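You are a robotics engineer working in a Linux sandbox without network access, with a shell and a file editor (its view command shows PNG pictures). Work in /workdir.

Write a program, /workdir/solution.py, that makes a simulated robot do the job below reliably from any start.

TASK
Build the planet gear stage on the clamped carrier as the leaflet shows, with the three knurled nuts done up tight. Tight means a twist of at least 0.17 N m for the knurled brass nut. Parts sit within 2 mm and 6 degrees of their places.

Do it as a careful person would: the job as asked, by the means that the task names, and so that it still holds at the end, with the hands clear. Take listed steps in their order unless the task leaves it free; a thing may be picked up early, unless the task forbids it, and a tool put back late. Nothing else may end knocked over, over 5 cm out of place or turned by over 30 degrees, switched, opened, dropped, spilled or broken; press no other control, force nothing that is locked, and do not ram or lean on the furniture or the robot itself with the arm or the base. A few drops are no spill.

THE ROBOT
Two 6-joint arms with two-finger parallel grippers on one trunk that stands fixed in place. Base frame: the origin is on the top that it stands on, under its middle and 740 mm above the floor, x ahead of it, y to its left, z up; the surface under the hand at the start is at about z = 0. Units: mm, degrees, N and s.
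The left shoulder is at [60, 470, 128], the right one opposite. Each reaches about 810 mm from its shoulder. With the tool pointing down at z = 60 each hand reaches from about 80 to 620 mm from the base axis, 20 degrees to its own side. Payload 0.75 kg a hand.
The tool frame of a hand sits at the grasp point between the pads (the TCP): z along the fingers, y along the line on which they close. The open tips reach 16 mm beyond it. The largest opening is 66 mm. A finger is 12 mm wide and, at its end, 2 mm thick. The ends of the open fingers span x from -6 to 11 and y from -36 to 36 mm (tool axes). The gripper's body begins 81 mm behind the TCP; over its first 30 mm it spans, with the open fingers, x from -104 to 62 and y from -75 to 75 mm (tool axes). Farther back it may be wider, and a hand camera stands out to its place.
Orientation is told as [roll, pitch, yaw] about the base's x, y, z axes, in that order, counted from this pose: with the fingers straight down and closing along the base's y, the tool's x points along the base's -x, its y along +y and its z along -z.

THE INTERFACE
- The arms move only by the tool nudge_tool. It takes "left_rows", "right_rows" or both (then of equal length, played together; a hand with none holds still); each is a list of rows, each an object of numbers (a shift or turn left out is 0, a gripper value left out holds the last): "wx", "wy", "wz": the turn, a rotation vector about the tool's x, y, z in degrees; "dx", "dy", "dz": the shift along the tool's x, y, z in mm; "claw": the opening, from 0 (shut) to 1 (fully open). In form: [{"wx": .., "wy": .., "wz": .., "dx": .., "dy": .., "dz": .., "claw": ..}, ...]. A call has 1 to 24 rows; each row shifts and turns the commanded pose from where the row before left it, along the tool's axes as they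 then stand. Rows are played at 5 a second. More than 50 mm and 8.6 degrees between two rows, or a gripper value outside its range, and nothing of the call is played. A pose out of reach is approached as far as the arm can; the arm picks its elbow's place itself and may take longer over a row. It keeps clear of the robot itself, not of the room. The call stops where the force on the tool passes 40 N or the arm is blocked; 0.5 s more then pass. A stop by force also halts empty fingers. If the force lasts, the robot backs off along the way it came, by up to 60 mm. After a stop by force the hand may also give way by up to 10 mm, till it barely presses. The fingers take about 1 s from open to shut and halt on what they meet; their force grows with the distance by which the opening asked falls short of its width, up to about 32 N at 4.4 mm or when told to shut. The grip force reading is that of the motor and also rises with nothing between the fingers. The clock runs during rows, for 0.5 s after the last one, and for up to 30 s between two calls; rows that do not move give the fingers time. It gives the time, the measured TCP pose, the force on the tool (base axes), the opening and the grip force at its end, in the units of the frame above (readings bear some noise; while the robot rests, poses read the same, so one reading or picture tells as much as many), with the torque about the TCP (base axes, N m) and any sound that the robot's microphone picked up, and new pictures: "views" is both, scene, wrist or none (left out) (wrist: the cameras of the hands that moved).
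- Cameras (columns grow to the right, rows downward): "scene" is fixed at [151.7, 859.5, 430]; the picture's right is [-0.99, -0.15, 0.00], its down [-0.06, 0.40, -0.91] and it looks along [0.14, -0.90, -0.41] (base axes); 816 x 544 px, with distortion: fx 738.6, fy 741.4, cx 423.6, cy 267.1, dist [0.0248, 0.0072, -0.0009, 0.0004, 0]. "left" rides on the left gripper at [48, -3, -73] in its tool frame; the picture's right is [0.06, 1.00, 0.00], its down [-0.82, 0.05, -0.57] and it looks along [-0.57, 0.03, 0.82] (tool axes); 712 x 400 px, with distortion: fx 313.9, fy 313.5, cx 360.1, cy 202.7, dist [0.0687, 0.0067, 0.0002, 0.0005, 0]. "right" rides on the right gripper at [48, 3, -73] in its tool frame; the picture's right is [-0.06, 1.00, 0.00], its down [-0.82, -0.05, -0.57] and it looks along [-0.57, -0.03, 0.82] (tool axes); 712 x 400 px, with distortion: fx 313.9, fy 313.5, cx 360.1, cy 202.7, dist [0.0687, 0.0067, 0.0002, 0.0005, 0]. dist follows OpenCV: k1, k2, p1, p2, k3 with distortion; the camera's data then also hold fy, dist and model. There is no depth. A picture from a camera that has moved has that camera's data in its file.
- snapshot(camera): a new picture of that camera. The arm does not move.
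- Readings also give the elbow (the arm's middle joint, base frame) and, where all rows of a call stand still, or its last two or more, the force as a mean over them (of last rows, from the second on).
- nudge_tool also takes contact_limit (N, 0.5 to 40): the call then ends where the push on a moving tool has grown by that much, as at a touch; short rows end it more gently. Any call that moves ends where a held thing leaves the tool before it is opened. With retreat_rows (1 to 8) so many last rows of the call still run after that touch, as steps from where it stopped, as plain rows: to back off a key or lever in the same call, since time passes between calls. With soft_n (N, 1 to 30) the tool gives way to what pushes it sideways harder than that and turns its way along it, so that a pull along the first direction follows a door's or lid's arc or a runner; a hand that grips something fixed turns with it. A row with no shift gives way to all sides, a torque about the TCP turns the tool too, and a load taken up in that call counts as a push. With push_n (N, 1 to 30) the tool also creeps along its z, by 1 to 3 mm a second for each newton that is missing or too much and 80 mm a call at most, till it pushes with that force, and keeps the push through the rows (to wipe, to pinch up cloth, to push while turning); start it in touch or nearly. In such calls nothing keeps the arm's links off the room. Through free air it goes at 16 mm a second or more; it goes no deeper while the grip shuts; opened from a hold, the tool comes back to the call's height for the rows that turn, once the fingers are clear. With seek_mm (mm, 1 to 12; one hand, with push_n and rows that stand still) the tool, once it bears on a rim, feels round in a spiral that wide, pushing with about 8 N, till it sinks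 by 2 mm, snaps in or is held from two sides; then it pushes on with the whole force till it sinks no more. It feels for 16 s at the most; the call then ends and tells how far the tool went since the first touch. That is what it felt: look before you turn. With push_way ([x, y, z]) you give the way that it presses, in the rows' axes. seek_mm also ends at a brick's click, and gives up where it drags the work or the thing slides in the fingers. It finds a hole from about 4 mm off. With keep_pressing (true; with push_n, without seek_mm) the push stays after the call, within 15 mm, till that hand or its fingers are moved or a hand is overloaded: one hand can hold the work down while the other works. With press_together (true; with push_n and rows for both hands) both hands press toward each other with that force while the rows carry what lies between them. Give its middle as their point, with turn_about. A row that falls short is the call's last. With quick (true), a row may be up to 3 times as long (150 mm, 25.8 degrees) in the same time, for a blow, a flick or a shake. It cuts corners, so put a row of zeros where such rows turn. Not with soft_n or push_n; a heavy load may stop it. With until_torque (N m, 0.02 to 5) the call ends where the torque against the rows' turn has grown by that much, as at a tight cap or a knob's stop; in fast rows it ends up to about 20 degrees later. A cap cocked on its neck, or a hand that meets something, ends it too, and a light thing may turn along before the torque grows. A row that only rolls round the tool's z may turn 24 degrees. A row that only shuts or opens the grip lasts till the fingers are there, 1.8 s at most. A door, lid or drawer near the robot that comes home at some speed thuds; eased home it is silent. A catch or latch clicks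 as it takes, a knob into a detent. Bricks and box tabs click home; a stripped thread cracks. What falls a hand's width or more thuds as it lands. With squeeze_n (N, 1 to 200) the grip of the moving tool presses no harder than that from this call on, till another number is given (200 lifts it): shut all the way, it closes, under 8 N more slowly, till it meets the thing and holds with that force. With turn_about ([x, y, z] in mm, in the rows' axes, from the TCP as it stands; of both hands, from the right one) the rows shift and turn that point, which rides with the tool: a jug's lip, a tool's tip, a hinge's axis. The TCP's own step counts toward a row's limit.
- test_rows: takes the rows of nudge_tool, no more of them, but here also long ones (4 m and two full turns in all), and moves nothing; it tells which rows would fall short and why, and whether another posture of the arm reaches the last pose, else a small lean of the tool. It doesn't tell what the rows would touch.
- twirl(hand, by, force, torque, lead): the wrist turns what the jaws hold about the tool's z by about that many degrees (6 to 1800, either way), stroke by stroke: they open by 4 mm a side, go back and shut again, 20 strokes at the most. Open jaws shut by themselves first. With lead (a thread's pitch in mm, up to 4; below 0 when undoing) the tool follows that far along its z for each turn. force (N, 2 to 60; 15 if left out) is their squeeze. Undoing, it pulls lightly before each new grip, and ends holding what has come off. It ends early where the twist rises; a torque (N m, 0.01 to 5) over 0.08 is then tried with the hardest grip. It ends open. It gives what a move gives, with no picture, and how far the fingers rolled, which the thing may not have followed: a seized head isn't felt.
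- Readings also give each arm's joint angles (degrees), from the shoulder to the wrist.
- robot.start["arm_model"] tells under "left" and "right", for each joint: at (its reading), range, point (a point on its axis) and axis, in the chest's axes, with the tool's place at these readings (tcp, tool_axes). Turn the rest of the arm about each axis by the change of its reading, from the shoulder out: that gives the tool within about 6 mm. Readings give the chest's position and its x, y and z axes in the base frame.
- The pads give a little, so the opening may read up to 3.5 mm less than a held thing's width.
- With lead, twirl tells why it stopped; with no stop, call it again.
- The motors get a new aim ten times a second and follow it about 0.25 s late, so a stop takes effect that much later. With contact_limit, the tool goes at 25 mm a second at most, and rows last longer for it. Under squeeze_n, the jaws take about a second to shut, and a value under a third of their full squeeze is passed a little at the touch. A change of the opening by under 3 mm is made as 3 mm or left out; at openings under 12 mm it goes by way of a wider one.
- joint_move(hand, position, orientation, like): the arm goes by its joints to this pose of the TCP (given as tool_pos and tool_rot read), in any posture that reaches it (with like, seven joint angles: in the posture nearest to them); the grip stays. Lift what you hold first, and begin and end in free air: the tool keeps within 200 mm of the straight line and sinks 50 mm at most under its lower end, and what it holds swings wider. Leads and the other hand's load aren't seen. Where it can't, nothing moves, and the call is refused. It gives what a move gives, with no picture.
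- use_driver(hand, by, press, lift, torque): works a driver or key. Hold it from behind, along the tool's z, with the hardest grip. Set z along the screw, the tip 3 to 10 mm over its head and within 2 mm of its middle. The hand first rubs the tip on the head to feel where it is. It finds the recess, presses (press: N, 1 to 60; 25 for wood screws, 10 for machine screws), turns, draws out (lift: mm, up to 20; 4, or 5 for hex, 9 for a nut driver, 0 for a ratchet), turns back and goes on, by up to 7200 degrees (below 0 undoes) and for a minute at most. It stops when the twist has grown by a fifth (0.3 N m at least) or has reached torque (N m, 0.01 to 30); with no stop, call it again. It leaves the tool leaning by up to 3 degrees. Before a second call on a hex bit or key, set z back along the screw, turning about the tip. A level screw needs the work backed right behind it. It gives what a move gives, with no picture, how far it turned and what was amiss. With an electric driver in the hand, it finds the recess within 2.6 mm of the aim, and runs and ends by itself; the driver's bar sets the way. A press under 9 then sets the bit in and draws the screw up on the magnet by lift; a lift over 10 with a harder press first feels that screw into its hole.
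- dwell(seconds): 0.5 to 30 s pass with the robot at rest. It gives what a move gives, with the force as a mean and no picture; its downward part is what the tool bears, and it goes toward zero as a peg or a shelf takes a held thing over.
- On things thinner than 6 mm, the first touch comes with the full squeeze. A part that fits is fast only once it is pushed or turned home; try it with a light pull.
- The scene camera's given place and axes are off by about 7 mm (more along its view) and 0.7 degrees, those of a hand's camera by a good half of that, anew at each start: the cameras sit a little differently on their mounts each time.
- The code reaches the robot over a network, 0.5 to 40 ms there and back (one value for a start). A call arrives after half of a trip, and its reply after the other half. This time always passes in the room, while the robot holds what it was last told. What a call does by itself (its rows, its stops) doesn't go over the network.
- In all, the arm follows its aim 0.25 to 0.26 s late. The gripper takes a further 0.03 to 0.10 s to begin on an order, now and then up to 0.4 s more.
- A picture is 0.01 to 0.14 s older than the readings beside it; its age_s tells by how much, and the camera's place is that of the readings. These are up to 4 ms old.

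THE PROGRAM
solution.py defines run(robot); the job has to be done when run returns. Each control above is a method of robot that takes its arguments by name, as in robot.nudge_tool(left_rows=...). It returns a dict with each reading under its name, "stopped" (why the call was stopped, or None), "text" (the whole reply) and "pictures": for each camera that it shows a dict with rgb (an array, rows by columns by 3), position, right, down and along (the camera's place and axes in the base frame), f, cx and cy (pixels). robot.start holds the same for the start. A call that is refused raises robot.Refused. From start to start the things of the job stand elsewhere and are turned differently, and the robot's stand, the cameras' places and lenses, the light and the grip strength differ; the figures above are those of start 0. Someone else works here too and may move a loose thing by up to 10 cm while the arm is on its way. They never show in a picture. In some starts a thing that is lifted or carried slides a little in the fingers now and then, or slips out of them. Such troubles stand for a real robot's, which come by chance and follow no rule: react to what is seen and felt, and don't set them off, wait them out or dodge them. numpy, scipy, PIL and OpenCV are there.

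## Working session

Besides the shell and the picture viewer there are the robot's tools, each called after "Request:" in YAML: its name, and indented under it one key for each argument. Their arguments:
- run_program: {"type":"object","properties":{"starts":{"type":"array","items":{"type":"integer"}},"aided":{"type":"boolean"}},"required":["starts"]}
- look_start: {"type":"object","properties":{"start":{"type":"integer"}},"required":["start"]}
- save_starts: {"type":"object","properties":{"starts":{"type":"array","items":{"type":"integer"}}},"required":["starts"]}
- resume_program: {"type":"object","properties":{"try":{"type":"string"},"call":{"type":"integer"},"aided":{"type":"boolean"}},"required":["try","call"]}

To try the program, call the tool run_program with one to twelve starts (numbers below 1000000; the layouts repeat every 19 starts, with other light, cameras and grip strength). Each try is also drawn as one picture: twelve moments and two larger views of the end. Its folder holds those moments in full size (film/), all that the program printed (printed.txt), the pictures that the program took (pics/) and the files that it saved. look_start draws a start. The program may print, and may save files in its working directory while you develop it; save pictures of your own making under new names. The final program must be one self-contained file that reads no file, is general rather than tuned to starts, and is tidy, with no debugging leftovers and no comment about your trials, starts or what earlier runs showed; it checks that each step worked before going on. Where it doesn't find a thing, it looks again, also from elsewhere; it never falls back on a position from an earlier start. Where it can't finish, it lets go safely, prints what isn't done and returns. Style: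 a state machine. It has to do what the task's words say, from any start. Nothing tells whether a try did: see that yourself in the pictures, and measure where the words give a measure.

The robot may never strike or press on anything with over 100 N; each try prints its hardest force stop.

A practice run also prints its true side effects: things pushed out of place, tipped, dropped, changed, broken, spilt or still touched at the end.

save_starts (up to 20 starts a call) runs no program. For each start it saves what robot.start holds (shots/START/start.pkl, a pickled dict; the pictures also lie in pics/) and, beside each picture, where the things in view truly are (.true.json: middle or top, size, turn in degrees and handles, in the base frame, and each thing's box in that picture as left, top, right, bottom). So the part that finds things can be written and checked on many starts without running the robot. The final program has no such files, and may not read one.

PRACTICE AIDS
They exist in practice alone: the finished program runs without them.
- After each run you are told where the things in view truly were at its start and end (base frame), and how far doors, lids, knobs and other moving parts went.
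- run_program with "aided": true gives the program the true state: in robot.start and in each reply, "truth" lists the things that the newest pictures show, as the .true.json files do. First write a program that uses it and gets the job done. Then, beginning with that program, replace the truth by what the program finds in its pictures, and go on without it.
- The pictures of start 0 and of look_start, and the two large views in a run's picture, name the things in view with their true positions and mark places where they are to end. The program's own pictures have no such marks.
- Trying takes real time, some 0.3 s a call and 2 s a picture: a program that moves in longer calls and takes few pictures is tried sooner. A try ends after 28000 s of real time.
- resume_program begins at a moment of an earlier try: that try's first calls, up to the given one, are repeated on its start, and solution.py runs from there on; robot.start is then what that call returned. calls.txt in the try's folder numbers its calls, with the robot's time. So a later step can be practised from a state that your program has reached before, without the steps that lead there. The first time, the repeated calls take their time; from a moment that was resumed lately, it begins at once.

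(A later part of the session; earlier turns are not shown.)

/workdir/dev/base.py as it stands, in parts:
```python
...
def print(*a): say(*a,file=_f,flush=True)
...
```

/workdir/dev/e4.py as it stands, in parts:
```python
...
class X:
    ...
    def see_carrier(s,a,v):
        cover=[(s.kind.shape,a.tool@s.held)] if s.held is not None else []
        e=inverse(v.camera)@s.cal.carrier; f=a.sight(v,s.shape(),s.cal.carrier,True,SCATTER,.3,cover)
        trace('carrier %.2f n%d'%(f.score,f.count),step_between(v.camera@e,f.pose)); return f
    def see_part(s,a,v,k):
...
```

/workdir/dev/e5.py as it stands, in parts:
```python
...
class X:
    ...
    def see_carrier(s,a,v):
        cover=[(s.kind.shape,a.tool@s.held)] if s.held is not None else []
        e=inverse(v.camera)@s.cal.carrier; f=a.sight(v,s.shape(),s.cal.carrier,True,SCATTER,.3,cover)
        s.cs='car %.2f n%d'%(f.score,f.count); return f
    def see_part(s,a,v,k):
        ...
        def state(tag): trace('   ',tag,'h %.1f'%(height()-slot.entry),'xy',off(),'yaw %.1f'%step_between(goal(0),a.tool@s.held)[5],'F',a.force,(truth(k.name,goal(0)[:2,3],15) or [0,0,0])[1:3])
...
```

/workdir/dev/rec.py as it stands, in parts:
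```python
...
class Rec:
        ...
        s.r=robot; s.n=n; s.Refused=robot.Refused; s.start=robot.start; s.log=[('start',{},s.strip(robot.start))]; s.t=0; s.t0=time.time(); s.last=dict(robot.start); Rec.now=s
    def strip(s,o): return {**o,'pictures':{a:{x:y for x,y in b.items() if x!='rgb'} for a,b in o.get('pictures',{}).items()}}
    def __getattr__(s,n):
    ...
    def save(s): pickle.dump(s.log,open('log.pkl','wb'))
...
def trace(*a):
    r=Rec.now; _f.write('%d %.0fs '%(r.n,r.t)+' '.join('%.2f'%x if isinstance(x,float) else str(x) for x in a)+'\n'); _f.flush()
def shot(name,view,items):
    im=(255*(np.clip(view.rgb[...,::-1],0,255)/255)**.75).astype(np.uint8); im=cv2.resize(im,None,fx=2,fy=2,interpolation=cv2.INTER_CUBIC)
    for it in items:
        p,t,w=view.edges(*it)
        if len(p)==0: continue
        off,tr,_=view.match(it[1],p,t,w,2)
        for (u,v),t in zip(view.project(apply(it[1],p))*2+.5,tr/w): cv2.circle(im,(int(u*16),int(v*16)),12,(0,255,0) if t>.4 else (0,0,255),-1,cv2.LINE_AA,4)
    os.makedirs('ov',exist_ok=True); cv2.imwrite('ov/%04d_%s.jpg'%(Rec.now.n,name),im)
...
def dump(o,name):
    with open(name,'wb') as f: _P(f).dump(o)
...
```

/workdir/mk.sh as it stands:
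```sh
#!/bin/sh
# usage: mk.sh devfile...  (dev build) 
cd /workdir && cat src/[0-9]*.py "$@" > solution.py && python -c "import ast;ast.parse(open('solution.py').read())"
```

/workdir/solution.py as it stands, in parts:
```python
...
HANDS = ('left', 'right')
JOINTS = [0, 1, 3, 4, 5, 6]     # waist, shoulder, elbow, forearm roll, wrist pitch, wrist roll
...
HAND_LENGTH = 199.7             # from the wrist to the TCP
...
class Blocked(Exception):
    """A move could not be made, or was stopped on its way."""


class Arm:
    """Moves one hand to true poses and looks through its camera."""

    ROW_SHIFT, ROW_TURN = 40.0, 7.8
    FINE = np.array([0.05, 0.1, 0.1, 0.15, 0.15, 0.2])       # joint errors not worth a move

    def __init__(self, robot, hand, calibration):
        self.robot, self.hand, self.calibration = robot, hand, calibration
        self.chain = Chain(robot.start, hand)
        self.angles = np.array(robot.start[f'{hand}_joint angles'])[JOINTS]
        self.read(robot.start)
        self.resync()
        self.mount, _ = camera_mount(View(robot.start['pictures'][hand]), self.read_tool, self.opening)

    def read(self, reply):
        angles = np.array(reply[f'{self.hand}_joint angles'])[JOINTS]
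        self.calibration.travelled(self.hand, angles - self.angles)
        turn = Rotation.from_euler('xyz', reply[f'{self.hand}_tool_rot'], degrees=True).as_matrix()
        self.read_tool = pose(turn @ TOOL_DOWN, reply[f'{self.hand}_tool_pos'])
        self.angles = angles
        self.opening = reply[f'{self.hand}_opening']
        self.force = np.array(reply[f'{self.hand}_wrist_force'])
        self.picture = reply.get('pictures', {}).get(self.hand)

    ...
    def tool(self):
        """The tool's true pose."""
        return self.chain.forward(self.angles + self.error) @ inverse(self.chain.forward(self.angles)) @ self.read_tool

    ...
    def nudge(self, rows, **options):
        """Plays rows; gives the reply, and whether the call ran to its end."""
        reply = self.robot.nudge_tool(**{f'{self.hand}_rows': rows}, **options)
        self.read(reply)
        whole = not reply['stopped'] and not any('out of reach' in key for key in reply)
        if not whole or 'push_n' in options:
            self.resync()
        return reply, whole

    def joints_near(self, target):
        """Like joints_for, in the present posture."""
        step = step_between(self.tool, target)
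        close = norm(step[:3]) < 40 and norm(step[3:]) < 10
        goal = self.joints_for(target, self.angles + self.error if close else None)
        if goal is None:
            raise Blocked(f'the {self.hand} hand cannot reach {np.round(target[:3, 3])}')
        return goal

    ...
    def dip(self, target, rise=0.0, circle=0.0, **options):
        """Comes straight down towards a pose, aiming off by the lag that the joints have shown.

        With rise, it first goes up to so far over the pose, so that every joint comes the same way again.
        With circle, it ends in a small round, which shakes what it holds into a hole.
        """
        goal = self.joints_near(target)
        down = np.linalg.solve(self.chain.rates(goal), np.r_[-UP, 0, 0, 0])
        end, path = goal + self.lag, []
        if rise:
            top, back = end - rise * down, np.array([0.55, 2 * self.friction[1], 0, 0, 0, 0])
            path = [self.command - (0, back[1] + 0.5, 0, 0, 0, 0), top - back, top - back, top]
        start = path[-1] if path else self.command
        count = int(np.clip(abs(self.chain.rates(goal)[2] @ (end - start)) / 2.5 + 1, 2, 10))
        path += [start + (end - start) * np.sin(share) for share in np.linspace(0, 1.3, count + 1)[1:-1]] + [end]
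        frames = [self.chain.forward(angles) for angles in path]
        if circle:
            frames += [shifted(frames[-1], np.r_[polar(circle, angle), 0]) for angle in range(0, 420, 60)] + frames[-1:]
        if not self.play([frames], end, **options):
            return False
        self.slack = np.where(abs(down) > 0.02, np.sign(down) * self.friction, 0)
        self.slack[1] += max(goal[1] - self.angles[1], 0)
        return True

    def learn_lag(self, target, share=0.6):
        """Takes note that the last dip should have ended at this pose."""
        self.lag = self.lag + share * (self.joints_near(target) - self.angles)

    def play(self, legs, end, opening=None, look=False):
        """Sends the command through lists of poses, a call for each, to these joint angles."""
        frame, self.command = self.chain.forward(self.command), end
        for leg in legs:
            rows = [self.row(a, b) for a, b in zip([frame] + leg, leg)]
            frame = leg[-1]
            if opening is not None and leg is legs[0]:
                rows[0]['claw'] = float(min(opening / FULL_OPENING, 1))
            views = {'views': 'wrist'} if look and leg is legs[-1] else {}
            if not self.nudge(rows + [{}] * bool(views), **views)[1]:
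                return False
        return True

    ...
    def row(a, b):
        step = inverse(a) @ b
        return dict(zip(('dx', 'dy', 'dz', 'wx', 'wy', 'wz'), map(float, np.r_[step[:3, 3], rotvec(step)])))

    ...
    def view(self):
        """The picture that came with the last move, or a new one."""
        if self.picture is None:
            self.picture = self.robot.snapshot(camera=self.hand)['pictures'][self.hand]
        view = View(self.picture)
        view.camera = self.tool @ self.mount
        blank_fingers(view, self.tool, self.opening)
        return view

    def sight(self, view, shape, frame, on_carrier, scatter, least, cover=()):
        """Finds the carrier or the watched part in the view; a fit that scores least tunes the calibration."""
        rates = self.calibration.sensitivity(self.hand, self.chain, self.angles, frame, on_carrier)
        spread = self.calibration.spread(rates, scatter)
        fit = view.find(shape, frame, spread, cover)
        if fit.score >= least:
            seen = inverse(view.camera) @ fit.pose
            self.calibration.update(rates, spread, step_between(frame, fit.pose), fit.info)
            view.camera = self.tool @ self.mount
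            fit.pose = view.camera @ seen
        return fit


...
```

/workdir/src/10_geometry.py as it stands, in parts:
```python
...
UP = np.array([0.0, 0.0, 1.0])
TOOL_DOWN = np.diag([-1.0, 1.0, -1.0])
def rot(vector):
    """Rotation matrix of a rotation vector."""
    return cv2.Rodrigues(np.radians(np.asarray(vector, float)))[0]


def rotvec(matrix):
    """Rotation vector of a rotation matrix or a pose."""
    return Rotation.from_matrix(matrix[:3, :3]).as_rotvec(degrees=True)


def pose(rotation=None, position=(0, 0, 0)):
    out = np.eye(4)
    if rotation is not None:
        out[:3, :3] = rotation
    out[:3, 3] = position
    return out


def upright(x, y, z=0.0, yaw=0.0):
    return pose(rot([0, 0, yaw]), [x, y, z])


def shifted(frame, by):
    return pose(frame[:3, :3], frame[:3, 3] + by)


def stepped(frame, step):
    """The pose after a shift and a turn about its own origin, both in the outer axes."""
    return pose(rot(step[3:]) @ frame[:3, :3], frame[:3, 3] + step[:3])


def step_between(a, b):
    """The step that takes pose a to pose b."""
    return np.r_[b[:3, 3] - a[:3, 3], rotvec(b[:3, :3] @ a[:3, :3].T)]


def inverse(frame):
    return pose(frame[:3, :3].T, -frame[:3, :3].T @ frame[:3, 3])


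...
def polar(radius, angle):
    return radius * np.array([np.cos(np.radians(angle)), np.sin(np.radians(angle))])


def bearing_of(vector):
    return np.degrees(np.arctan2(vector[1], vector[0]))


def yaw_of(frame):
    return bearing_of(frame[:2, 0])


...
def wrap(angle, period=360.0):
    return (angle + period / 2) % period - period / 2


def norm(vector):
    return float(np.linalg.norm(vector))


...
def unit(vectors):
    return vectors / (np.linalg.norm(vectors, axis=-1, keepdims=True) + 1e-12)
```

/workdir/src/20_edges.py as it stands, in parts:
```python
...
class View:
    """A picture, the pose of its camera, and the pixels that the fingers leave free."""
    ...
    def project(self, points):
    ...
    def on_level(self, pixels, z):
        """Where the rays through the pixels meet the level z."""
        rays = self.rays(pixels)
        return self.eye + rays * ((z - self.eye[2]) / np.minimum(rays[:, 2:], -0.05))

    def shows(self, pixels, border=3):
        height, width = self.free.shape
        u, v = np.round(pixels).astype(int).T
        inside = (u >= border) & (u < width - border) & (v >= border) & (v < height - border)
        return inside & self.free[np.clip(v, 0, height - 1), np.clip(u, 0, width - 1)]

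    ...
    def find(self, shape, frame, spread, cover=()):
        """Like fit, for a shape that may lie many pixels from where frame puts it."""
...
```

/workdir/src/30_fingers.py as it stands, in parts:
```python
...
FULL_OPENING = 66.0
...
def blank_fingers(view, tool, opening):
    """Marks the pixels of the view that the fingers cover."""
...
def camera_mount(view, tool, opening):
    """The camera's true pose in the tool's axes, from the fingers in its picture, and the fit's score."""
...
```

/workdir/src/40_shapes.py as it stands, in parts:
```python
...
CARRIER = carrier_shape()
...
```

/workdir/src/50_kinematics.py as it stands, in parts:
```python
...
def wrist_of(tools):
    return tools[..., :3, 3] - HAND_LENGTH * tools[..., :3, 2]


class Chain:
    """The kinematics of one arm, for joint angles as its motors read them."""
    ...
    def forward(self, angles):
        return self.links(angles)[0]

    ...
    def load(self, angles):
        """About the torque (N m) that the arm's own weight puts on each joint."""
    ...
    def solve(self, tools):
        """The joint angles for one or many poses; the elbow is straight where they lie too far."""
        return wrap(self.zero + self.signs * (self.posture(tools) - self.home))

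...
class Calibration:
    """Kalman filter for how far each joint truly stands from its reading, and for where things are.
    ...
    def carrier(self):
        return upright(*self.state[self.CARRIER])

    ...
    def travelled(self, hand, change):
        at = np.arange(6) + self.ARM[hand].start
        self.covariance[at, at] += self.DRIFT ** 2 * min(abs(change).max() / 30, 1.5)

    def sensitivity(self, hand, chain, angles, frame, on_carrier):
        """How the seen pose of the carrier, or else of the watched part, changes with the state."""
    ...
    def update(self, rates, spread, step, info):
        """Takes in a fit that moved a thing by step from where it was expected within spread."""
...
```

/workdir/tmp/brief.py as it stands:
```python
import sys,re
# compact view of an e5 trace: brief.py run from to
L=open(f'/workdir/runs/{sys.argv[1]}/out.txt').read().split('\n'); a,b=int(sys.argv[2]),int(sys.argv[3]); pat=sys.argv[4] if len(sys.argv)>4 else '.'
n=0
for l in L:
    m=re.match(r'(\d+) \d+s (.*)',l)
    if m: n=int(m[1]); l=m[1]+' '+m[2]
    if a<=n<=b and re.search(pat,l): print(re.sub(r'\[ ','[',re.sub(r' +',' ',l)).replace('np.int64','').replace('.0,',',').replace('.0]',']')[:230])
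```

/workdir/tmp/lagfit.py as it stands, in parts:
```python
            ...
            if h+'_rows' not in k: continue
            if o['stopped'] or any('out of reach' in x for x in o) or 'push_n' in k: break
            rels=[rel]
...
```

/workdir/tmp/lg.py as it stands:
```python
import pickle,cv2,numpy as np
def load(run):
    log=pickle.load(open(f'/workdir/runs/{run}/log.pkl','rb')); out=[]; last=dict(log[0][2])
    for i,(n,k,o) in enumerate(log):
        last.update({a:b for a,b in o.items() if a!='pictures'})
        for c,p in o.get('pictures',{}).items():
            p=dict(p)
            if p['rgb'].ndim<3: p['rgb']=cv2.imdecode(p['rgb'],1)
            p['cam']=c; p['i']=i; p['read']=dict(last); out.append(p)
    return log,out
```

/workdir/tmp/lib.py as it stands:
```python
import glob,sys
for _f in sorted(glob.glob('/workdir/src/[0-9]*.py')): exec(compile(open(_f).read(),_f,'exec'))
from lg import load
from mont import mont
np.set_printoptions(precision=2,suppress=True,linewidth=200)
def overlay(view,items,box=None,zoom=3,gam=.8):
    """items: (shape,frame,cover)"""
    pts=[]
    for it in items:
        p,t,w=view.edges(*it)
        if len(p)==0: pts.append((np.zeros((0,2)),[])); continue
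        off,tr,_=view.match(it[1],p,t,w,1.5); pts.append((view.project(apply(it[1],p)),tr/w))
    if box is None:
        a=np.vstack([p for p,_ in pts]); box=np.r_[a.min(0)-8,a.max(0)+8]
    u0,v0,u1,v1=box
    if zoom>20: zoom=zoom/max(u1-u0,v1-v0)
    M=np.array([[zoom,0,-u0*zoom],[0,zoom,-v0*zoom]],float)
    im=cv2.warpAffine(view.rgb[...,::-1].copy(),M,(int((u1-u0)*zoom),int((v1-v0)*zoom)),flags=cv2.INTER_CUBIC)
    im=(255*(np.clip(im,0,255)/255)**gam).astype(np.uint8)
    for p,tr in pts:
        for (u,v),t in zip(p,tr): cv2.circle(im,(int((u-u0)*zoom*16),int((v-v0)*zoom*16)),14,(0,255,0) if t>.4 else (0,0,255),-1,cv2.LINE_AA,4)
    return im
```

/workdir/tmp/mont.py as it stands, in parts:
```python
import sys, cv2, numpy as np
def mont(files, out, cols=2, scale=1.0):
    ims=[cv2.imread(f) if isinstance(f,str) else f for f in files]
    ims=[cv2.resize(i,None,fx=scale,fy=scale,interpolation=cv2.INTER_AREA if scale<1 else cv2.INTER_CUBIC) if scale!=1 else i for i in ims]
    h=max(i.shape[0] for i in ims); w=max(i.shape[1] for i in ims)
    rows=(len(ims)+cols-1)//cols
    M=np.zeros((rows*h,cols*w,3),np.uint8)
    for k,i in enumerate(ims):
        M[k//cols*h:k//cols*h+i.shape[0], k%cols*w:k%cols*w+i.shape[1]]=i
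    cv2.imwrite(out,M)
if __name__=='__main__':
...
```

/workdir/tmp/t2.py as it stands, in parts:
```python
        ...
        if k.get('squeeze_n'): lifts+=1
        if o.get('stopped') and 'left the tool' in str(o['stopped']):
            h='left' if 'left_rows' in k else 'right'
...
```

```bash
cd /workdir; cat > src/60_arm.py <<'E'
# ---------------------------------------------------------------- one arm

class Blocked(Exception):
    """A move could not be made, or was stopped on its way."""


class Slipped(Exception):
    """The part has left the fingers."""


class Arm:
    """Moves one hand to true poses and looks through its camera."""

    ROW_SHIFT, ROW_TURN, ROW_ROLL, ROWS = 40.0, 7.8, 23.0, 23
    LAG = np.array([0.1, 0.0, 0.15, 0.0, -0.2, 0.0])        # by which the joints trail their command in a descent
    PLAY = np.array([0.2, 1.1, 0.8, 0.1, 0.1, 0.1])         # what friction adds to it when they turn back

    def __init__(self, robot, hand, calibration):
        self.robot, self.hand, self.calibration = robot, hand, calibration
        self.chain = Chain(robot.start, hand)
        self.angles = np.array(robot.start[f'{hand}_joint angles'])[JOINTS]
        self.held_opening = None
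        self.read(robot.start)
        self.resync()
        self.mount, self.mount_score = None, -1.0
        self.find_mount()

    def read(self, reply):
        angles = np.array(reply[f'{self.hand}_joint angles'])[JOINTS]
        self.calibration.travelled(self.hand, angles - self.angles)
        turn = Rotation.from_euler('xyz', reply[f'{self.hand}_tool_rot'], degrees=True).as_matrix()
        self.read_tool = pose(turn @ TOOL_DOWN, reply[f'{self.hand}_tool_pos'])
        self.angles = angles
        self.opening = reply[f'{self.hand}_opening']
        self.force = np.array(reply[f'{self.hand}_wrist_force'])
        self.torque = np.array(reply[f'{self.hand}_wrist_torque'])
        self.picture = reply.get('pictures', {}).get(self.hand)

    def resync(self):
        """After a call that chose its own end, the commanded pose is only about the measured one."""
        self.command, self.lag, self.anchored = self.angles.copy(), self.LAG.copy(), False

    def anchor(self):
        """Makes the commanded pose known again, by a move on the spot."""
        frame = self.chain.forward(self.command)
        orientation = Rotation.from_matrix(frame[:3, :3] @ TOOL_DOWN.T).as_euler('xyz', degrees=True)
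        try:
            self.read(self.robot.joint_move(hand=self.hand, position=frame[:3, 3].tolist(), orientation=orientation.tolist(),
                                            like=np.insert(self.command, 2, 0).tolist()))
        except self.robot.Refused:
            return
        self.lag, self.anchored = self.LAG.copy(), True

    @property
    def error(self):
        return self.calibration.error(self.hand, self.chain, self.angles)

    @property
    def tool(self):
        """The tool's true pose."""
        return self.chain.forward(self.angles + self.error) @ inverse(self.chain.forward(self.angles)) @ self.read_tool

    def joints_for(self, target):
        """The readings at which the tool truly has this pose."""
        angles = self.chain.solve(target)
        angles = angles - self.calibration.error(self.hand, self.chain, angles - self.error)
        if self.chain.margins(angles).min() < -1:
            raise Blocked(f'the {self.hand} hand cannot reach {np.round(target[:3, 3])}')
        return angles

    def margins(self, targets):
        """About how far each joint stays from its limits at each of many poses."""
        return self.chain.margins(self.chain.solve(targets) - self.error)

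    def within_reach(self, target):
        """The pose, drawn towards the shoulder as far as the arm's length calls for."""
        inward = unit((self.chain.shoulder - wrist_of(target)) * (1, 1, 0))
        targets = np.array([shifted(target, inward * by) for by in range(0, 200, 4)])
        return targets[np.argmax(self.margins(targets)[:, 2] > 3)]

    def nudge(self, rows, look=False, **options):
        """Plays rows; tells whether the call ran to its end."""
        if look:
            rows, options = rows + [{}], dict(options, views='wrist')
        reply = self.robot.nudge_tool(**{f'{self.hand}_rows': rows}, **options)
        self.read(reply)
        whole = not reply['stopped'] and not any('out of reach' in key for key in reply)
        if not whole:
            self.resync()
        if self.held_opening and (self.opening < self.held_opening - 4 or 'left the tool' in str(reply['stopped'])):
            self.held_opening = None
            raise Slipped()
        return whole

    def play(self, legs, end, opening=None, look=False, **options):
        """Sends the command through lists of poses, a call for each, to these joint angles."""
        frame, self.command = self.chain.forward(self.command), end
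        for leg in legs:
            rows = [row for a, b in zip([frame] + leg, leg) for row in self.rows(a, b)]
            frame = leg[-1]
            if opening is not None and leg is legs[0]:
                rows[0]['claw'] = float(min(opening / FULL_OPENING, 1))
            for first in range(0, len(rows), self.ROWS):
                last = leg is legs[-1] and first + self.ROWS >= len(rows)
                if not self.nudge(rows[first:first + self.ROWS], look and last, **options):
                    return False
        return True

    @staticmethod
    def rows(a, b):
        """The fewest rows that lead from one pose to another."""
        step = step_between(a, b)
        count = int(max(norm(step[:3]) / 48, norm(step[3:]) / 8.4)) + 1
        frames = [stepped(a, step * share) for share in np.linspace(0, 1, count + 1)]
        steps = [inverse(here) @ there for here, there in zip(frames, frames[1:])]
        return [dict(zip(('dx', 'dy', 'dz', 'wx', 'wy', 'wz'), map(float, np.r_[s[:3, 3], rotvec(s)]))) for s in steps]

    def path(self, start, end, inward, shares):
        """Poses between two sets of joint angles; the wrist goes straight, or by inward nearer to the shoulder."""
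        first, last = self.chain.forward(start), self.chain.forward(end)
        ends = np.array([wrist_of(first), wrist_of(last)]) - self.chain.shoulder
        inner = min(200.0, *np.linalg.norm(ends[:, :2], axis=1))
        frames = []
        for share in shares:
            turn = self.chain.forward(start + share * (end - start))[:3, :3]
            out = (ends[0] + share * (ends[1] - ends[0])) * (1, 1, 0)
            place = self.chain.shoulder + unit(out) * max(norm(out) - inward * np.sin(np.pi * share), inner)
            place += HAND_LENGTH * turn[:, 2]
            frames.append(pose(turn, [*place[:2], first[2, 3] + share * (last[2, 3] - first[2, 3])]))
        return frames

    def legs(self, start, end, pace, inward):
        """The poses of the rows along a path: one eased list for each call."""
        samples = self.path(start, end, inward, np.linspace(0, 1, 13))
        steps = np.array([step_between(a, b) for a, b in zip(samples, samples[1:])])
        length = 12 * max(np.linalg.norm(steps[:, :3], axis=1).max() / pace,
                          np.linalg.norm(steps[:, 3:], axis=1).max() / self.ROW_TURN)
        calls = int(length // 20) + 1
        for count in range(1, self.ROWS):
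            speeds = np.minimum(np.minimum(np.arange(1, count + 1), np.arange(count, 0, -1)), 3) / 3
            if speeds.sum() >= length / calls:
                break
        return [self.path(start, end, inward, (call + np.cumsum(speeds) / speeds.sum()) / calls) for call in range(calls)]

    def go(self, target, pace=ROW_SHIFT, inward=0.0, **options):
        """Moves to a true pose, allowing for the joints' friction; pace is the longest step of a row."""
        goal = self.joints_for(target)
        change = goal - self.angles
        trail = self.lag - self.PLAY * (change < -0.15)
        if not self.play(self.legs(self.angles + trail, goal + trail, pace, inward), goal + trail, **options):
            raise Blocked(f'the {self.hand} arm was stopped on its way')
        telling = np.where(self.PLAY > 0.5, change, abs(change)) > 1
        self.lag = self.lag + 0.6 * np.clip(goal - self.angles, -1.5, 1.5) * telling

    def rise(self, by, **options):
        self.go(self.within_reach(shifted(self.tool, by * UP)), **options)

    def dip(self, target, rise=0.0, circle=0.0, twist=0.0, **options):
        """Comes straight down towards a pose, aiming off by the lag that the joints have shown.

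        With rise, it first goes up to so far over the pose, so that every joint comes the same way again.
        With circle, it ends in a small round, which shakes what it holds into a hole.
        With twist, it ends in a turn to and fro about the vertical through the point options['about'].
        """
        about = options.pop('about', target[:3, 3])
        goal = self.joints_for(target)
        rates = self.chain.rates(goal)
        end, path = goal + self.lag, []
        if rise:
            back = np.array([0.55, 1.9, 0, 0, 0, 0])
            top = self.chain.solve(shifted(self.chain.forward(end), rise * UP))
            path = [self.command - (0, back[1] + 0.5, 0, 0, 0, 0), top - back, top - back, top]
        start = path[-1] if path else self.command
        count = int(np.clip(abs(rates[2] @ (end - start)) / 2.5 + 1, 2, 10))
        path += [start + (end - start) * np.sin(share) for share in np.linspace(0, 1.3, count + 1)[1:-1]] + [end]
        frames = [self.chain.forward(angles) for angles in path]
        last = frames[-1]
        if circle:
            frames += [shifted(last, np.r_[polar(circle, angle), 0]) for angle in range(0, 420, 60)] + [last]
        if twist:
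            axis = pose(None, last[:3, 3] + about - target[:3, 3])
            frames += [axis @ upright(0, 0, 0, twist * share) @ inverse(axis) @ last
                       for share in (0.5, 1, 0.5, 0, -0.5, -1, -0.5, 0)]
        if not self.play([frames], end, **options):
            raise Blocked(f'the {self.hand} arm was stopped on its way down')

    def learn_lag(self, target, share=0.6):
        """Takes note that the last dip should have ended at this pose."""
        miss = np.linalg.solve(self.chain.rates(self.angles), step_between(self.tool, target))
        self.lag = self.lag + share * np.clip(miss, -2.5, 2.5)

    def roll(self, angle, step=ROW_ROLL, **options):
        """Turns the wrist's last joint alone; tells whether it got there."""
        count = int(abs(angle) / step) + 2
        speeds = np.minimum(np.minimum(np.arange(1, count + 1), np.arange(count, 0, -1)), 2)
        rows = [{'wz': float(self.chain.signs[5] * angle * speed / speeds.sum())} for speed in speeds]
        self.command = self.command + (0, 0, 0, 0, 0, angle)
        return self.nudge(rows, **options)

    def grip(self, opening, **options):
        self.held_opening = None
        self.nudge([{'claw': float(min(opening / FULL_OPENING, 1))}], **options)

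    def raw_view(self):
        """The picture that came with the last move, or a new one."""
        if self.picture is None:
            self.picture = self.robot.snapshot(camera=self.hand)['pictures'][self.hand]
        return View(self.picture)

    def find_mount(self):
        """Finds how the camera truly sits, from the open fingers in its picture."""
        mount, score = camera_mount(self.raw_view(), self.read_tool, self.opening)
        if score > self.mount_score:
            self.mount, self.mount_score = mount, score

    def view(self):
        view = self.raw_view()
        view.camera = self.tool @ self.mount
        blank_fingers(view, self.tool, self.opening)
        return view

    def sight(self, view, shape, frame, on_carrier, scatter, least, cover=()):
        """Finds the carrier or the watched part in the view; a fit that scores least tunes the calibration."""
        rates = self.calibration.sensitivity(self.hand, self.chain, self.angles, frame, on_carrier)
        spread = self.calibration.spread(rates, scatter)
        fit = view.find(shape, frame, spread, cover)
        if fit.score >= least:
            seen = inverse(view.camera) @ fit.pose
            self.calibration.update(rates, spread, step_between(frame, fit.pose), fit.info)
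            view.camera = self.tool @ self.mount
            fit.pose = view.camera @ seen
        return fit


E
cat > tmp/cover.py <<'E'
from lib import *
import pickle
s=pickle.load(open('/workdir/shots/0/start.pkl','rb'))
class R: start=s; Refused=Exception
cal=Calibration(); A={h:Arm(R,h,cal) for h in HANDS}
print([a.mount_score for a in A.values()])
X,Y=np.meshgrid(np.arange(-60,701,20),np.arange(-600,601,20),indexing='ij'); P=np.c_[X.ravel(),Y.ravel(),0*X.ravel()+10]
d=np.min([np.linalg.norm(P[:,:2]-a.chain.shoulder[:2],axis=1) for a in A.values()],0); W=((d>120)&(d<700)&(np.hypot(P[:,0],P[:,1])>90))*1.
for z,pitch in ((200,8),(240,8),(240,20),(280,8),(280,20),(260,30),(320,10)):
    C=[]
    for a in A.values():
        v=a.view(); room=cv2.distanceTransform(np.pad(v.free,1).astype(np.uint8),cv2.DIST_L2,3)[1:-1,1:-1]; sg=np.sign(a.chain.shoulder[1])
        for az in (-15,10,35,55,72):
            for r in (130,220,310,400,480):
                for roll in (-70,0,70):
                    out=np.r_[polar(1,-sg*az),0]; Rm=rot([0,0,-sg*az+roll])@TOOL_DOWN@rot([0,pitch,0])
                    T=pose(Rm,a.chain.shoulder*(1,1,0)+out*r+UP*(z+200)+Rm[:,2]*200)
                    if a.margins(T).min()<2: continue
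                    v.camera=T@a.mount; px=v.project(P); ok=v.shows(px); u,w=np.clip(np.round(px).astype(int),0,[711,399]).T; dist=np.linalg.norm(P-v.eye,axis=1)
                    q=ok*np.clip(room[w,u]*dist/314/40,0,1)*np.clip((620-dist)/170,0,1)*.9
                    C.append(((a.hand[0],az,r,roll),q))
    U=W.copy(); o=[]
    for i in range(24):
        n,q=max(C,key=lambda c:c[1]@U); U=U*(1-q); o.append(U.sum()/W.sum())
    print(z,pitch,len(C),np.array(o)[[5,7,9,11,13,15,19,23]])
E
cd tmp; python cover.py
```

```text
[0.907921829470172, 0.8819138069090086]
200 8 150 [0.34 0.25 0.17 0.12 0.09 0.07 0.04 0.02]
240 8 150 [0.3  0.2  0.14 0.09 0.07 0.05 0.03 0.01]
240 20 130 [0.3  0.19 0.13 0.09 0.06 0.05 0.03 0.02]
280 8 120 [0.27 0.19 0.12 0.09 0.06 0.05 0.02 0.01]
280 20 80 [0.28 0.19 0.13 0.09 0.06 0.05 0.02 0.01]
260 30 80 [0.29 0.2  0.14 0.1  0.08 0.07 0.05 0.04]
320 10 60 [0.31 0.22 0.16 0.13 0.1  0.08 0.06 0.05]
```

```bash
cd /workdir; cat > dev/e8.py <<'E'
SCATTER=[.4,.4,.4,.12,.12,.08]
class S:
    def __init__(s,r):
        s.r=r; s.cal=Calibration(); s.arms={h:Arm(r,h,s.cal) for h in HANDS}; s.active=None; s.data=[]
        X,Y=np.meshgrid(np.arange(-60,701,20),np.arange(-600,601,20),indexing='ij'); s.P=P=np.c_[X.ravel(),Y.ravel(),0*X.ravel()+10]
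        d=np.min([np.linalg.norm(P[:,:2]-a.chain.shoulder[:2],axis=1) for a in s.arms.values()],0); s.U=((d>120)&(d<700)&(np.hypot(P[:,0],P[:,1])>90))*1.
        s.C=[]
        for a in s.arms.values():
            v=a.view(); room=cv2.distanceTransform(np.pad(v.free,1).astype(np.uint8),cv2.DIST_L2,3)[1:-1,1:-1]
            for az in (-15,10,35,55,72):
                for r in (130,220,310,400,480):
                    for roll in (-70,0,70):
                        T=s.high(a,az,r,roll)
                        if a.margins(T).min()<2: continue
                        v.camera=T@a.mount; px=v.project(P); ok=v.shows(px); u,w=np.clip(np.round(px).astype(int),0,[711,399]).T; dist=np.linalg.norm(P-v.eye,axis=1)
                        s.C.append((a,T,ok*np.clip(room[w,u]*dist/314/40,0,1)*np.clip((620-dist)/170,0,1)*.9))
    def high(s,a,az,r,roll):
        az*=-np.sign(a.chain.shoulder[1]); Rm=rot([0,0,az+roll])@TOOL_DOWN@rot([0,12,0])
        return pose(Rm,a.chain.shoulder*(1,1,0)+np.r_[polar(r,az),440]+Rm[:,2]*HAND_LENGTH)
    def use(s,a):
        for b in s.arms.values():
            if b is not a and (s.active is None or b is s.active): b.go(s.high(b,0,230,0),opening=66)
        s.active=a
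    def keep(s,a,v):
        s.data.append(dict(call=s.r.n,hand=a.hand,camera=v.camera,tool=a.tool,opening=a.opening,truth=s.r.last.get('truth'),png=cv2.imencode('.png',v.rgb.astype(np.uint8))[1],pic={k:x for k,x in a.picture.items() if k!='rgb'},carrier=s.cal.carrier))
    def find_carrier(s,a,v):
        t=v.tint; m=((t[...,1]>.2)&(t[...,1]-t[...,0]>.38)&(t[...,2]>-1.5)&v.free).astype(np.uint8); m=cv2.morphologyEx(m,cv2.MORPH_OPEN,np.ones((3,3)))
        vv,uu=np.nonzero(m[::2,::2])
        if len(uu)<50: return False
        P=v.on_level(np.c_[uu,vv]*2,10)[:,:2]; P=P[(abs(P[:,1])<300)&(P[:,0]<560)&(P[:,0]>30)]
        if len(P)<50: return False
        P=P[np.linalg.norm(P-np.median(P,0),axis=1)<190]; c,size,ang=cv2.minAreaRect(P.astype(np.float32)); yaw=wrap(ang+90*(size[0]>size[1]),180); trace('blue',np.array(c),np.array(size),yaw)
        best=None
        for y in (0,yaw,yaw+180):
            f=v.find(CARRIER,upright(*c,0,y),np.diag(np.square([12,12,8,3,3,4.])))
            if best is None or f.score>best.score: best=f
            if f.score>.45: break
        trace('carrier %.2f'%best.score,best.pose[:3,3],yaw_of(best.pose)); shot('first',v,[(CARRIER,best.pose)])
        if best.score<.35: return False
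        s.cal.state[18:22]=[*best.pose[:2,3],0,yaw_of(best.pose)]; f=a.sight(v,CARRIER,s.cal.carrier,True,SCATTER,.3); trace('sight %.2f'%f.score,s.cal.state[18:22]); return f.score>.3
    def go(s):
        for a in s.arms.values(): a.anchor(); trace('anchor',a.mount_score,a.angles-a.command)
        a=s.arms['right']; s.use(a); I=np.exp(-(((s.P[:,:2]-(290,0))/110)**2).sum(1)/2)
        for i in range(6):
            _,T,q=max((c for c in s.C if c[0] is a),key=lambda c:c[2]@I); I*=1-q; a.go(T,look=True,opening=66); a.find_mount()
            if s.find_carrier(a,a.view()): break
        for h in ('right','left'):
            a=s.arms[h]; s.use(a)
            for back,z in ((130,200),(50,120)):
                c=s.cal.carrier[:3,3]; out=unit((c-a.chain.shoulder)*(1,1,0)); T=pose(rot([0,0,bearing_of(out)])@TOOL_DOWN,c-back*out+UP*z)
                Ts=np.array([shifted(T,(x,0,0)) for x in range(0,100,5)]); T=a.within_reach(Ts[np.argmax(a.margins(Ts)[:,0]>2)])
                a.go(T,look=True,opening=66); trace('arrive',step_between(T,a.tool),a.lag)
                if back>100: a.find_mount()
                v=a.view(); f=a.sight(v,CARRIER,s.cal.carrier,True,SCATTER,.3); trace(h,'car %.2f'%f.score,s.cal.state[18:22],a.mount_score); s.keep(a,v)
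            a.rise(110)
        total=s.U.sum()
        while s.U.sum()>.05*total:
            def worth(c):
                st=step_between(c[0].tool,c[1]); return c[2]@s.U/(3+max(norm(st[:3])/150,norm(st[3:])/35)+10*(c[0] is not s.active))
            a,T,q=max(s.C,key=worth); s.use(a); a.go(T,look=True); s.U*=1-q; s.keep(a,a.view()); trace(a.hand,T[:3,3],step_between(T,a.tool),s.U.sum()/total)
def run(robot):
    r=Rec(robot); x=None
    try:
        x=S(r); x.go()
    except Exception:
        import traceback; trace(traceback.format_exc())
    finally:
        r.save(); pickle.dump(x.data,open('views.pkl','wb')); print(time.time()-r.t0)
E
./mk.sh dev/rec.py dev/e8.py; cat tmp/replay.py
```

```text
import pickle,cv2,os,sys,numpy as np
class Stop(BaseException): pass
class Replay:
    class Refused(Exception): pass
    def __init__(s,run,upto=10**9):
        s.d=f'/workdir/runs/{run}'; s.log=pickle.load(open(s.d+'/log.pkl','rb')); s.n=0; s.upto=upto
        import glob; s.files={}
        for c in ('scene','left','right'):
            F=sorted(glob.glob(s.d+f'/pics/*_{c}.png'),key=lambda f:int(os.path.basename(f).split('_')[0])); N=[i for i,l in enumerate(s.log) if c in l[2]['pictures']]
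            s.files.update({(i,c):f for i,f in zip(N,F)})
        s.start=s.reply(0)
    def reply(s,n):
        o=dict(s.log[n][2]); f=lambda c:s.files[n,c]
        o['pictures']={c:{**p,'rgb':cv2.imread(f(c))[...,::-1].copy()} for c,p in o['pictures'].items()}; return o
    def __getattr__(s,name):
        if name.startswith('__'): raise AttributeError(name)
        def f(**k):
            s.n+=1
            if s.n>=len(s.log) or s.n>s.upto: raise Stop()
            if s.log[s.n][0]!=name: print('replay differs at',s.n,name,s.log[s.n][0]); raise Stop()
            return s.reply(s.n)
        return f
def module(path):
    import types; m=types.ModuleType('sol'); sys.modules['sol']=m; exec(compile(open(path).read(),path,'exec'),m.__dict__); return m
```

Request:
run_program:
  starts: [96,97]
  aided: true

```text
start 96: the program ran to its end; ended at 94 s after 32 calls; force stops 0; side effects: none; picture: runs/012_start96/film.png
truly, at the start (base frame, mm): planet pin middle [113.0, 78.0, 20.0], turned -142.0 degrees; flanged bronze bush middle [164.0, 87.0, 10.0], turned -128.0 degrees; planet gear middle [42.0, 287.0, 8.0], turned 15.0 degrees; planet pin middle [62.0, 55.0, 20.0], turned -149.0 degrees; flanged bronze bush middle [99.0, 135.0, 10.0], turned 175.0 degrees; planet gear middle [246.0, 51.0, 8.0], turned -39.0 degrees; planet pin middle [280.0, 138.0, 20.0], turned 124.0 degrees; flanged bronze bush middle [345.0, 133.0, 10.0], turned 12.0 degrees; planet gear middle [79.0, 222.0, 8.0], turned -95.0 degrees; toothed ring gear middle [21.0, -291.0, 9.0], turned -152.0 degrees; sun gear shaft middle [57.0, -175.0, 27.0], turned -80.0 degrees; carrier top plate middle [274.0, -462.0, 9.0], turned -171.0 degrees; knurled brass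 nut middle [263.0, -174.0, 11.0], turned -86.0 degrees; knurled brass nut middle [197.0, -324.0, 11.0], turned -21.0 degrees; knurled brass nut middle [185.0, -163.0, 11.0], turned 5.0 degrees; safety goggles middle [455.0, 425.0, 37.0], turned -105.0 degrees
truly, at the end (base frame, mm): planet pin middle [113.0, 78.0, 20.0], turned -142.0 degrees; flanged bronze bush middle [164.0, 87.0, 10.0], turned -128.0 degrees; planet gear middle [42.0, 287.0, 8.0], turned 15.0 degrees; planet pin middle [62.0, 55.0, 20.0], turned -149.0 degrees; flanged bronze bush middle [99.0, 135.0, 10.0], turned 175.0 degrees; planet gear middle [246.0, 51.0, 8.0], turned -39.0 degrees; planet pin middle [280.0, 138.0, 20.0], turned 124.0 degrees; flanged bronze bush middle [345.0, 133.0, 10.0], turned 12.0 degrees; planet gear middle [79.0, 222.0, 8.0], turned -95.0 degrees; toothed ring gear middle [21.0, -291.0, 9.0], turned -152.0 degrees; sun gear shaft middle [57.0, -175.0, 27.0], turned -80.0 degrees; carrier top plate middle [274.0, -462.0, 9.0], turned -171.0 degrees; sun shaft bearing middle [132.0, -278.0, 4.0], turned -106.0 degrees; knurled brass nut middle [263.0, -174.0, 11.0], turned -86.0 degrees; knurled brass nut middle [197.0, -324.0, 11.0], turned -21.0 degrees; knurled brass nut middle [185.0, -163.0, 11.0], turned 5.0 degrees
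121.8095703125

start 97: the program ran to its end; ended at 85 s after 30 calls; force stops 0; side effects: none; picture: runs/012_start97/film.png
truly, at the start (base frame, mm): planet pin middle [165.0, -21.0, 20.0], turned 149.0 degrees; flanged bronze bush middle [-41.0, 176.0, 10.0], turned -106.0 degrees; planet gear middle [330.0, -45.0, 8.0], turned 23.0 degrees; planet pin middle [248.0, 136.0, 20.0], turned -141.0 degrees; flanged bronze bush middle [97.0, 5.0, 10.0], turned 170.0 degrees; planet gear middle [371.0, 105.0, 8.0], turned -149.0 degrees; planet pin middle [398.0, 242.0, 20.0], turned 141.0 degrees; flanged bronze bush middle [134.0, 246.0, 10.0], turned -23.0 degrees; planet gear middle [46.0, 140.0, 8.0], turned 93.0 degrees; toothed ring gear middle [78.0, -265.0, 9.0], turned -42.0 degrees; sun gear shaft middle [238.0, -336.0, 27.0], turned 75.0 degrees; carrier top plate middle [457.0, -315.0, 9.0], turned 145.0 degrees; sun shaft bearing middle [392.0, -76.0, 4.0], turned 46.0 degrees; knurled brass nut middle [275.0, -167.0, 11.0], turned -97.0 degrees; knurled brass nut middle [348.0, -171.0, 11.0], turned -21.0 degrees; knurled brass nut middle [261.0, -212.0, 11.0], turned -38.0 degrees
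truly, at the end (base frame, mm): planet pin middle [165.0, -21.0, 20.0], turned 149.0 degrees; flanged bronze bush middle [-41.0, 176.0, 10.0], turned -106.0 degrees; planet gear middle [330.0, -45.0, 8.0], turned 23.0 degrees; planet pin middle [248.0, 136.0, 20.0], turned -141.0 degrees; flanged bronze bush middle [97.0, 5.0, 10.0], turned 170.0 degrees; planet gear middle [371.0, 105.0, 8.0], turned -149.0 degrees; planet pin middle [398.0, 242.0, 20.0], turned 141.0 degrees; flanged bronze bush middle [134.0, 246.0, 10.0], turned -23.0 degrees; planet gear middle [46.0, 140.0, 8.0], turned 93.0 degrees; toothed ring gear middle [78.0, -265.0, 9.0], turned -42.0 degrees; sun gear shaft middle [238.0, -336.0, 27.0], turned 75.0 degrees; carrier top plate middle [457.0, -315.0, 9.0], turned 145.0 degrees; sun shaft bearing middle [392.0, -76.0, 4.0], turned 46.0 degrees; knurled brass nut middle [275.0, -167.0, 11.0], turned -97.0 degrees; knurled brass nut middle [348.0, -171.0, 11.0], turned -21.0 degrees; knurled brass nut middle [261.0, -212.0, 11.0], turned -38.0 degrees
106.35827159881592
```

```bash
cd /workdir; python tmp/brief.py 012_start96 0 100; python tmp/brief.py 012_start97 0 14
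```

```text
1 anchor 0.92 [0. 0.1 0. 0. 0.1 0. ]
2 anchor 0.90 [0. 0.1 0.1 0. 0. 0. ]
4 blue [136.9 2.4] [61.9 154.7] 2.07
4 carrier 0.31 [108.8 -18. 6.2] -2.13
5 blue [126.5 -28.2] [98.5 187.2] 3.04
5 carrier 0.63 [112.7 -32.1 8. ] -0.31
5 sight 0.62 [139.9 -36.3 0.4 0.5]
6 arrive [-0. -0.6 -0.7 -0.2 0.3 -0.3] [0.3 -0.1 -0.2 0.1 0. 0.2]
6 right car 0.69 [141.3 -33.2 0.6 0.1] 0.90
7 arrive [-2.4 1.4 -0.7 0.3 -0.1 0.3] [0.3 -0.1 -0.2 0.1 0.3 0.2]
7 right car 0.67 [142.7 -29.9 0.1 0.1] 0.90
10 arrive [-2.7 -0.7 -2.9 0.6 0.2 -0.2] [-0.1 -0.3 0.1 0. -0. -0.1]
10 left car 0.67 [138.8 -28.9 0.5 0.7] 0.92
11 arrive [1.4 2.3 -1.6 0.3 0.1 -0.1] [-0.1 -0.3 0.1 0. -0. 0.1]
11 left car 0.64 [138.8 -27.2 0.1 0.6] 0.92
13 left [195.6 52.9 244.7] [0.6 0.5 -0.4 0.1 -0. 0.2] 0.84
14 left [280. 315.9 244.7] [-2.3 1.1 -0.3 0.1 0.1 0.1] 0.69
15 left [324.5 423.3 244.7] [-0.8 2.3 1.5 -0. -0.2 0.2] 0.59
16 left [115.3 300.2 244.7] [-1. 5.6 2.1 -0.3 -0.1 0.1] 0.52
18 right [324.5 -423.5 244.7] [1.5 0.9 1.8 0.1 -0.4 -0.1] 0.38
19 right [206.3 -367.7 244.7] [0.8 -0.7 3.4 0.7 -0.8 -0.1] 0.32
20 right [353.7 -264.5 244.7] [-1.1 2.9 1.9 0.4 -0.1 0.3] 0.27
21 right [158.5 -397.6 244.7] [-1.1 -1.4 2.4 1.1 -0.5 -0.2] 0.22
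22 right [422.7 -607.6 244.7] [2. 3.6 -0. -0. -0.3 0.5] 0.20
23 right [161.9 -537.8 244.7] [-2. 0.2 2.6 -0. -0.8 -0.3] 0.18
24 right [241.1 -39.2 244.7] [1.5 -0.3 -2.5 -0.2 0.1 -0.4] 0.15
26 left [232.5 516.1 244.7] [0.1 -0.2 2.5 0.4 -0.8 0.1] 0.12
27 left [353.7 264.3 244.7] [1.6 -1.2 -0.7 0. -0.1 0.2] 0.10
28 left [133. 371.8 244.7] [0.1 0. 3.4 -1.5 -0.3 0.2] 0.08
29 left [499.9 628.1 244.7] [-0.2 -2.5 -0.1 -0.2 0.4 -0.5] 0.06
30 left [161.9 537.6 244.7] [-0.7 -0.5 1. 0.4 -1.4 0.2] 0.06
31 left [464. 234.7 244.7] [-0.6 -0.8 0.7 -0.1 -0.1 0.5] 0.05
32 left [241.1 39. 244.7] [-0.8 1.5 -2.4 0.7 0.2 -0.1] 0.05
1 anchor 0.86 [0. 0.2 0.1 0. 0. 0. ]
2 anchor 0.93 [0. 0.2 0.1 0.1 0. 0. ]
4 blue [229.5 -33.5] [124.2 177.8] 2.05
4 carrier 0.73 [229.6 -33.7 2.6] 2.30
4 sight 0.73 [236.6 -28.9 0.4 2.1]
5 arrive [0.2 -1.4 -0.6 0.1 -0.1 0.4] [0.1 -0.3 -0.1 0.1 -0. 0.2]
5 right car 0.62 [236.7 -24.8 0.7 0.5] 0.93
6 arrive [0. 0.5 1.7 0.4 -0.2 -0.2] [0.1 -0.2 -0.1 0.1 0.1 -0.1]
6 right car 0.62 [236.4 -24. 0.4 0.4] 0.93
9 arrive [1.8 2.5 -1.8 0.4 0. 0. ] [0.1 0. 0. 0. 0.1 -0.3]
9 left car 0.70 [234.3 -23.4 -0. 0.6] 0.86
10 arrive [0.8 2.1 -2.3 0.7 0.3 -0.1] [0.2 -0.2 0. 0. -0.1 -0.3]
10 left car 0.72 [234.1 -23.4 -0.3 0.7] 0.86
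12 left [195.2 53.1 244.7] [-0.3 -1.1 -2. 0.1 0.2 -0.5] 0.84
13 left [279.6 316.1 244.7] [-0.8 0. 1.1 -0.2 -0.1 -0.2] 0.69
14 left [324.1 423.5 244.7] [-1.6 0. -4.3 0.1 0.8 -0.5] 0.60
```

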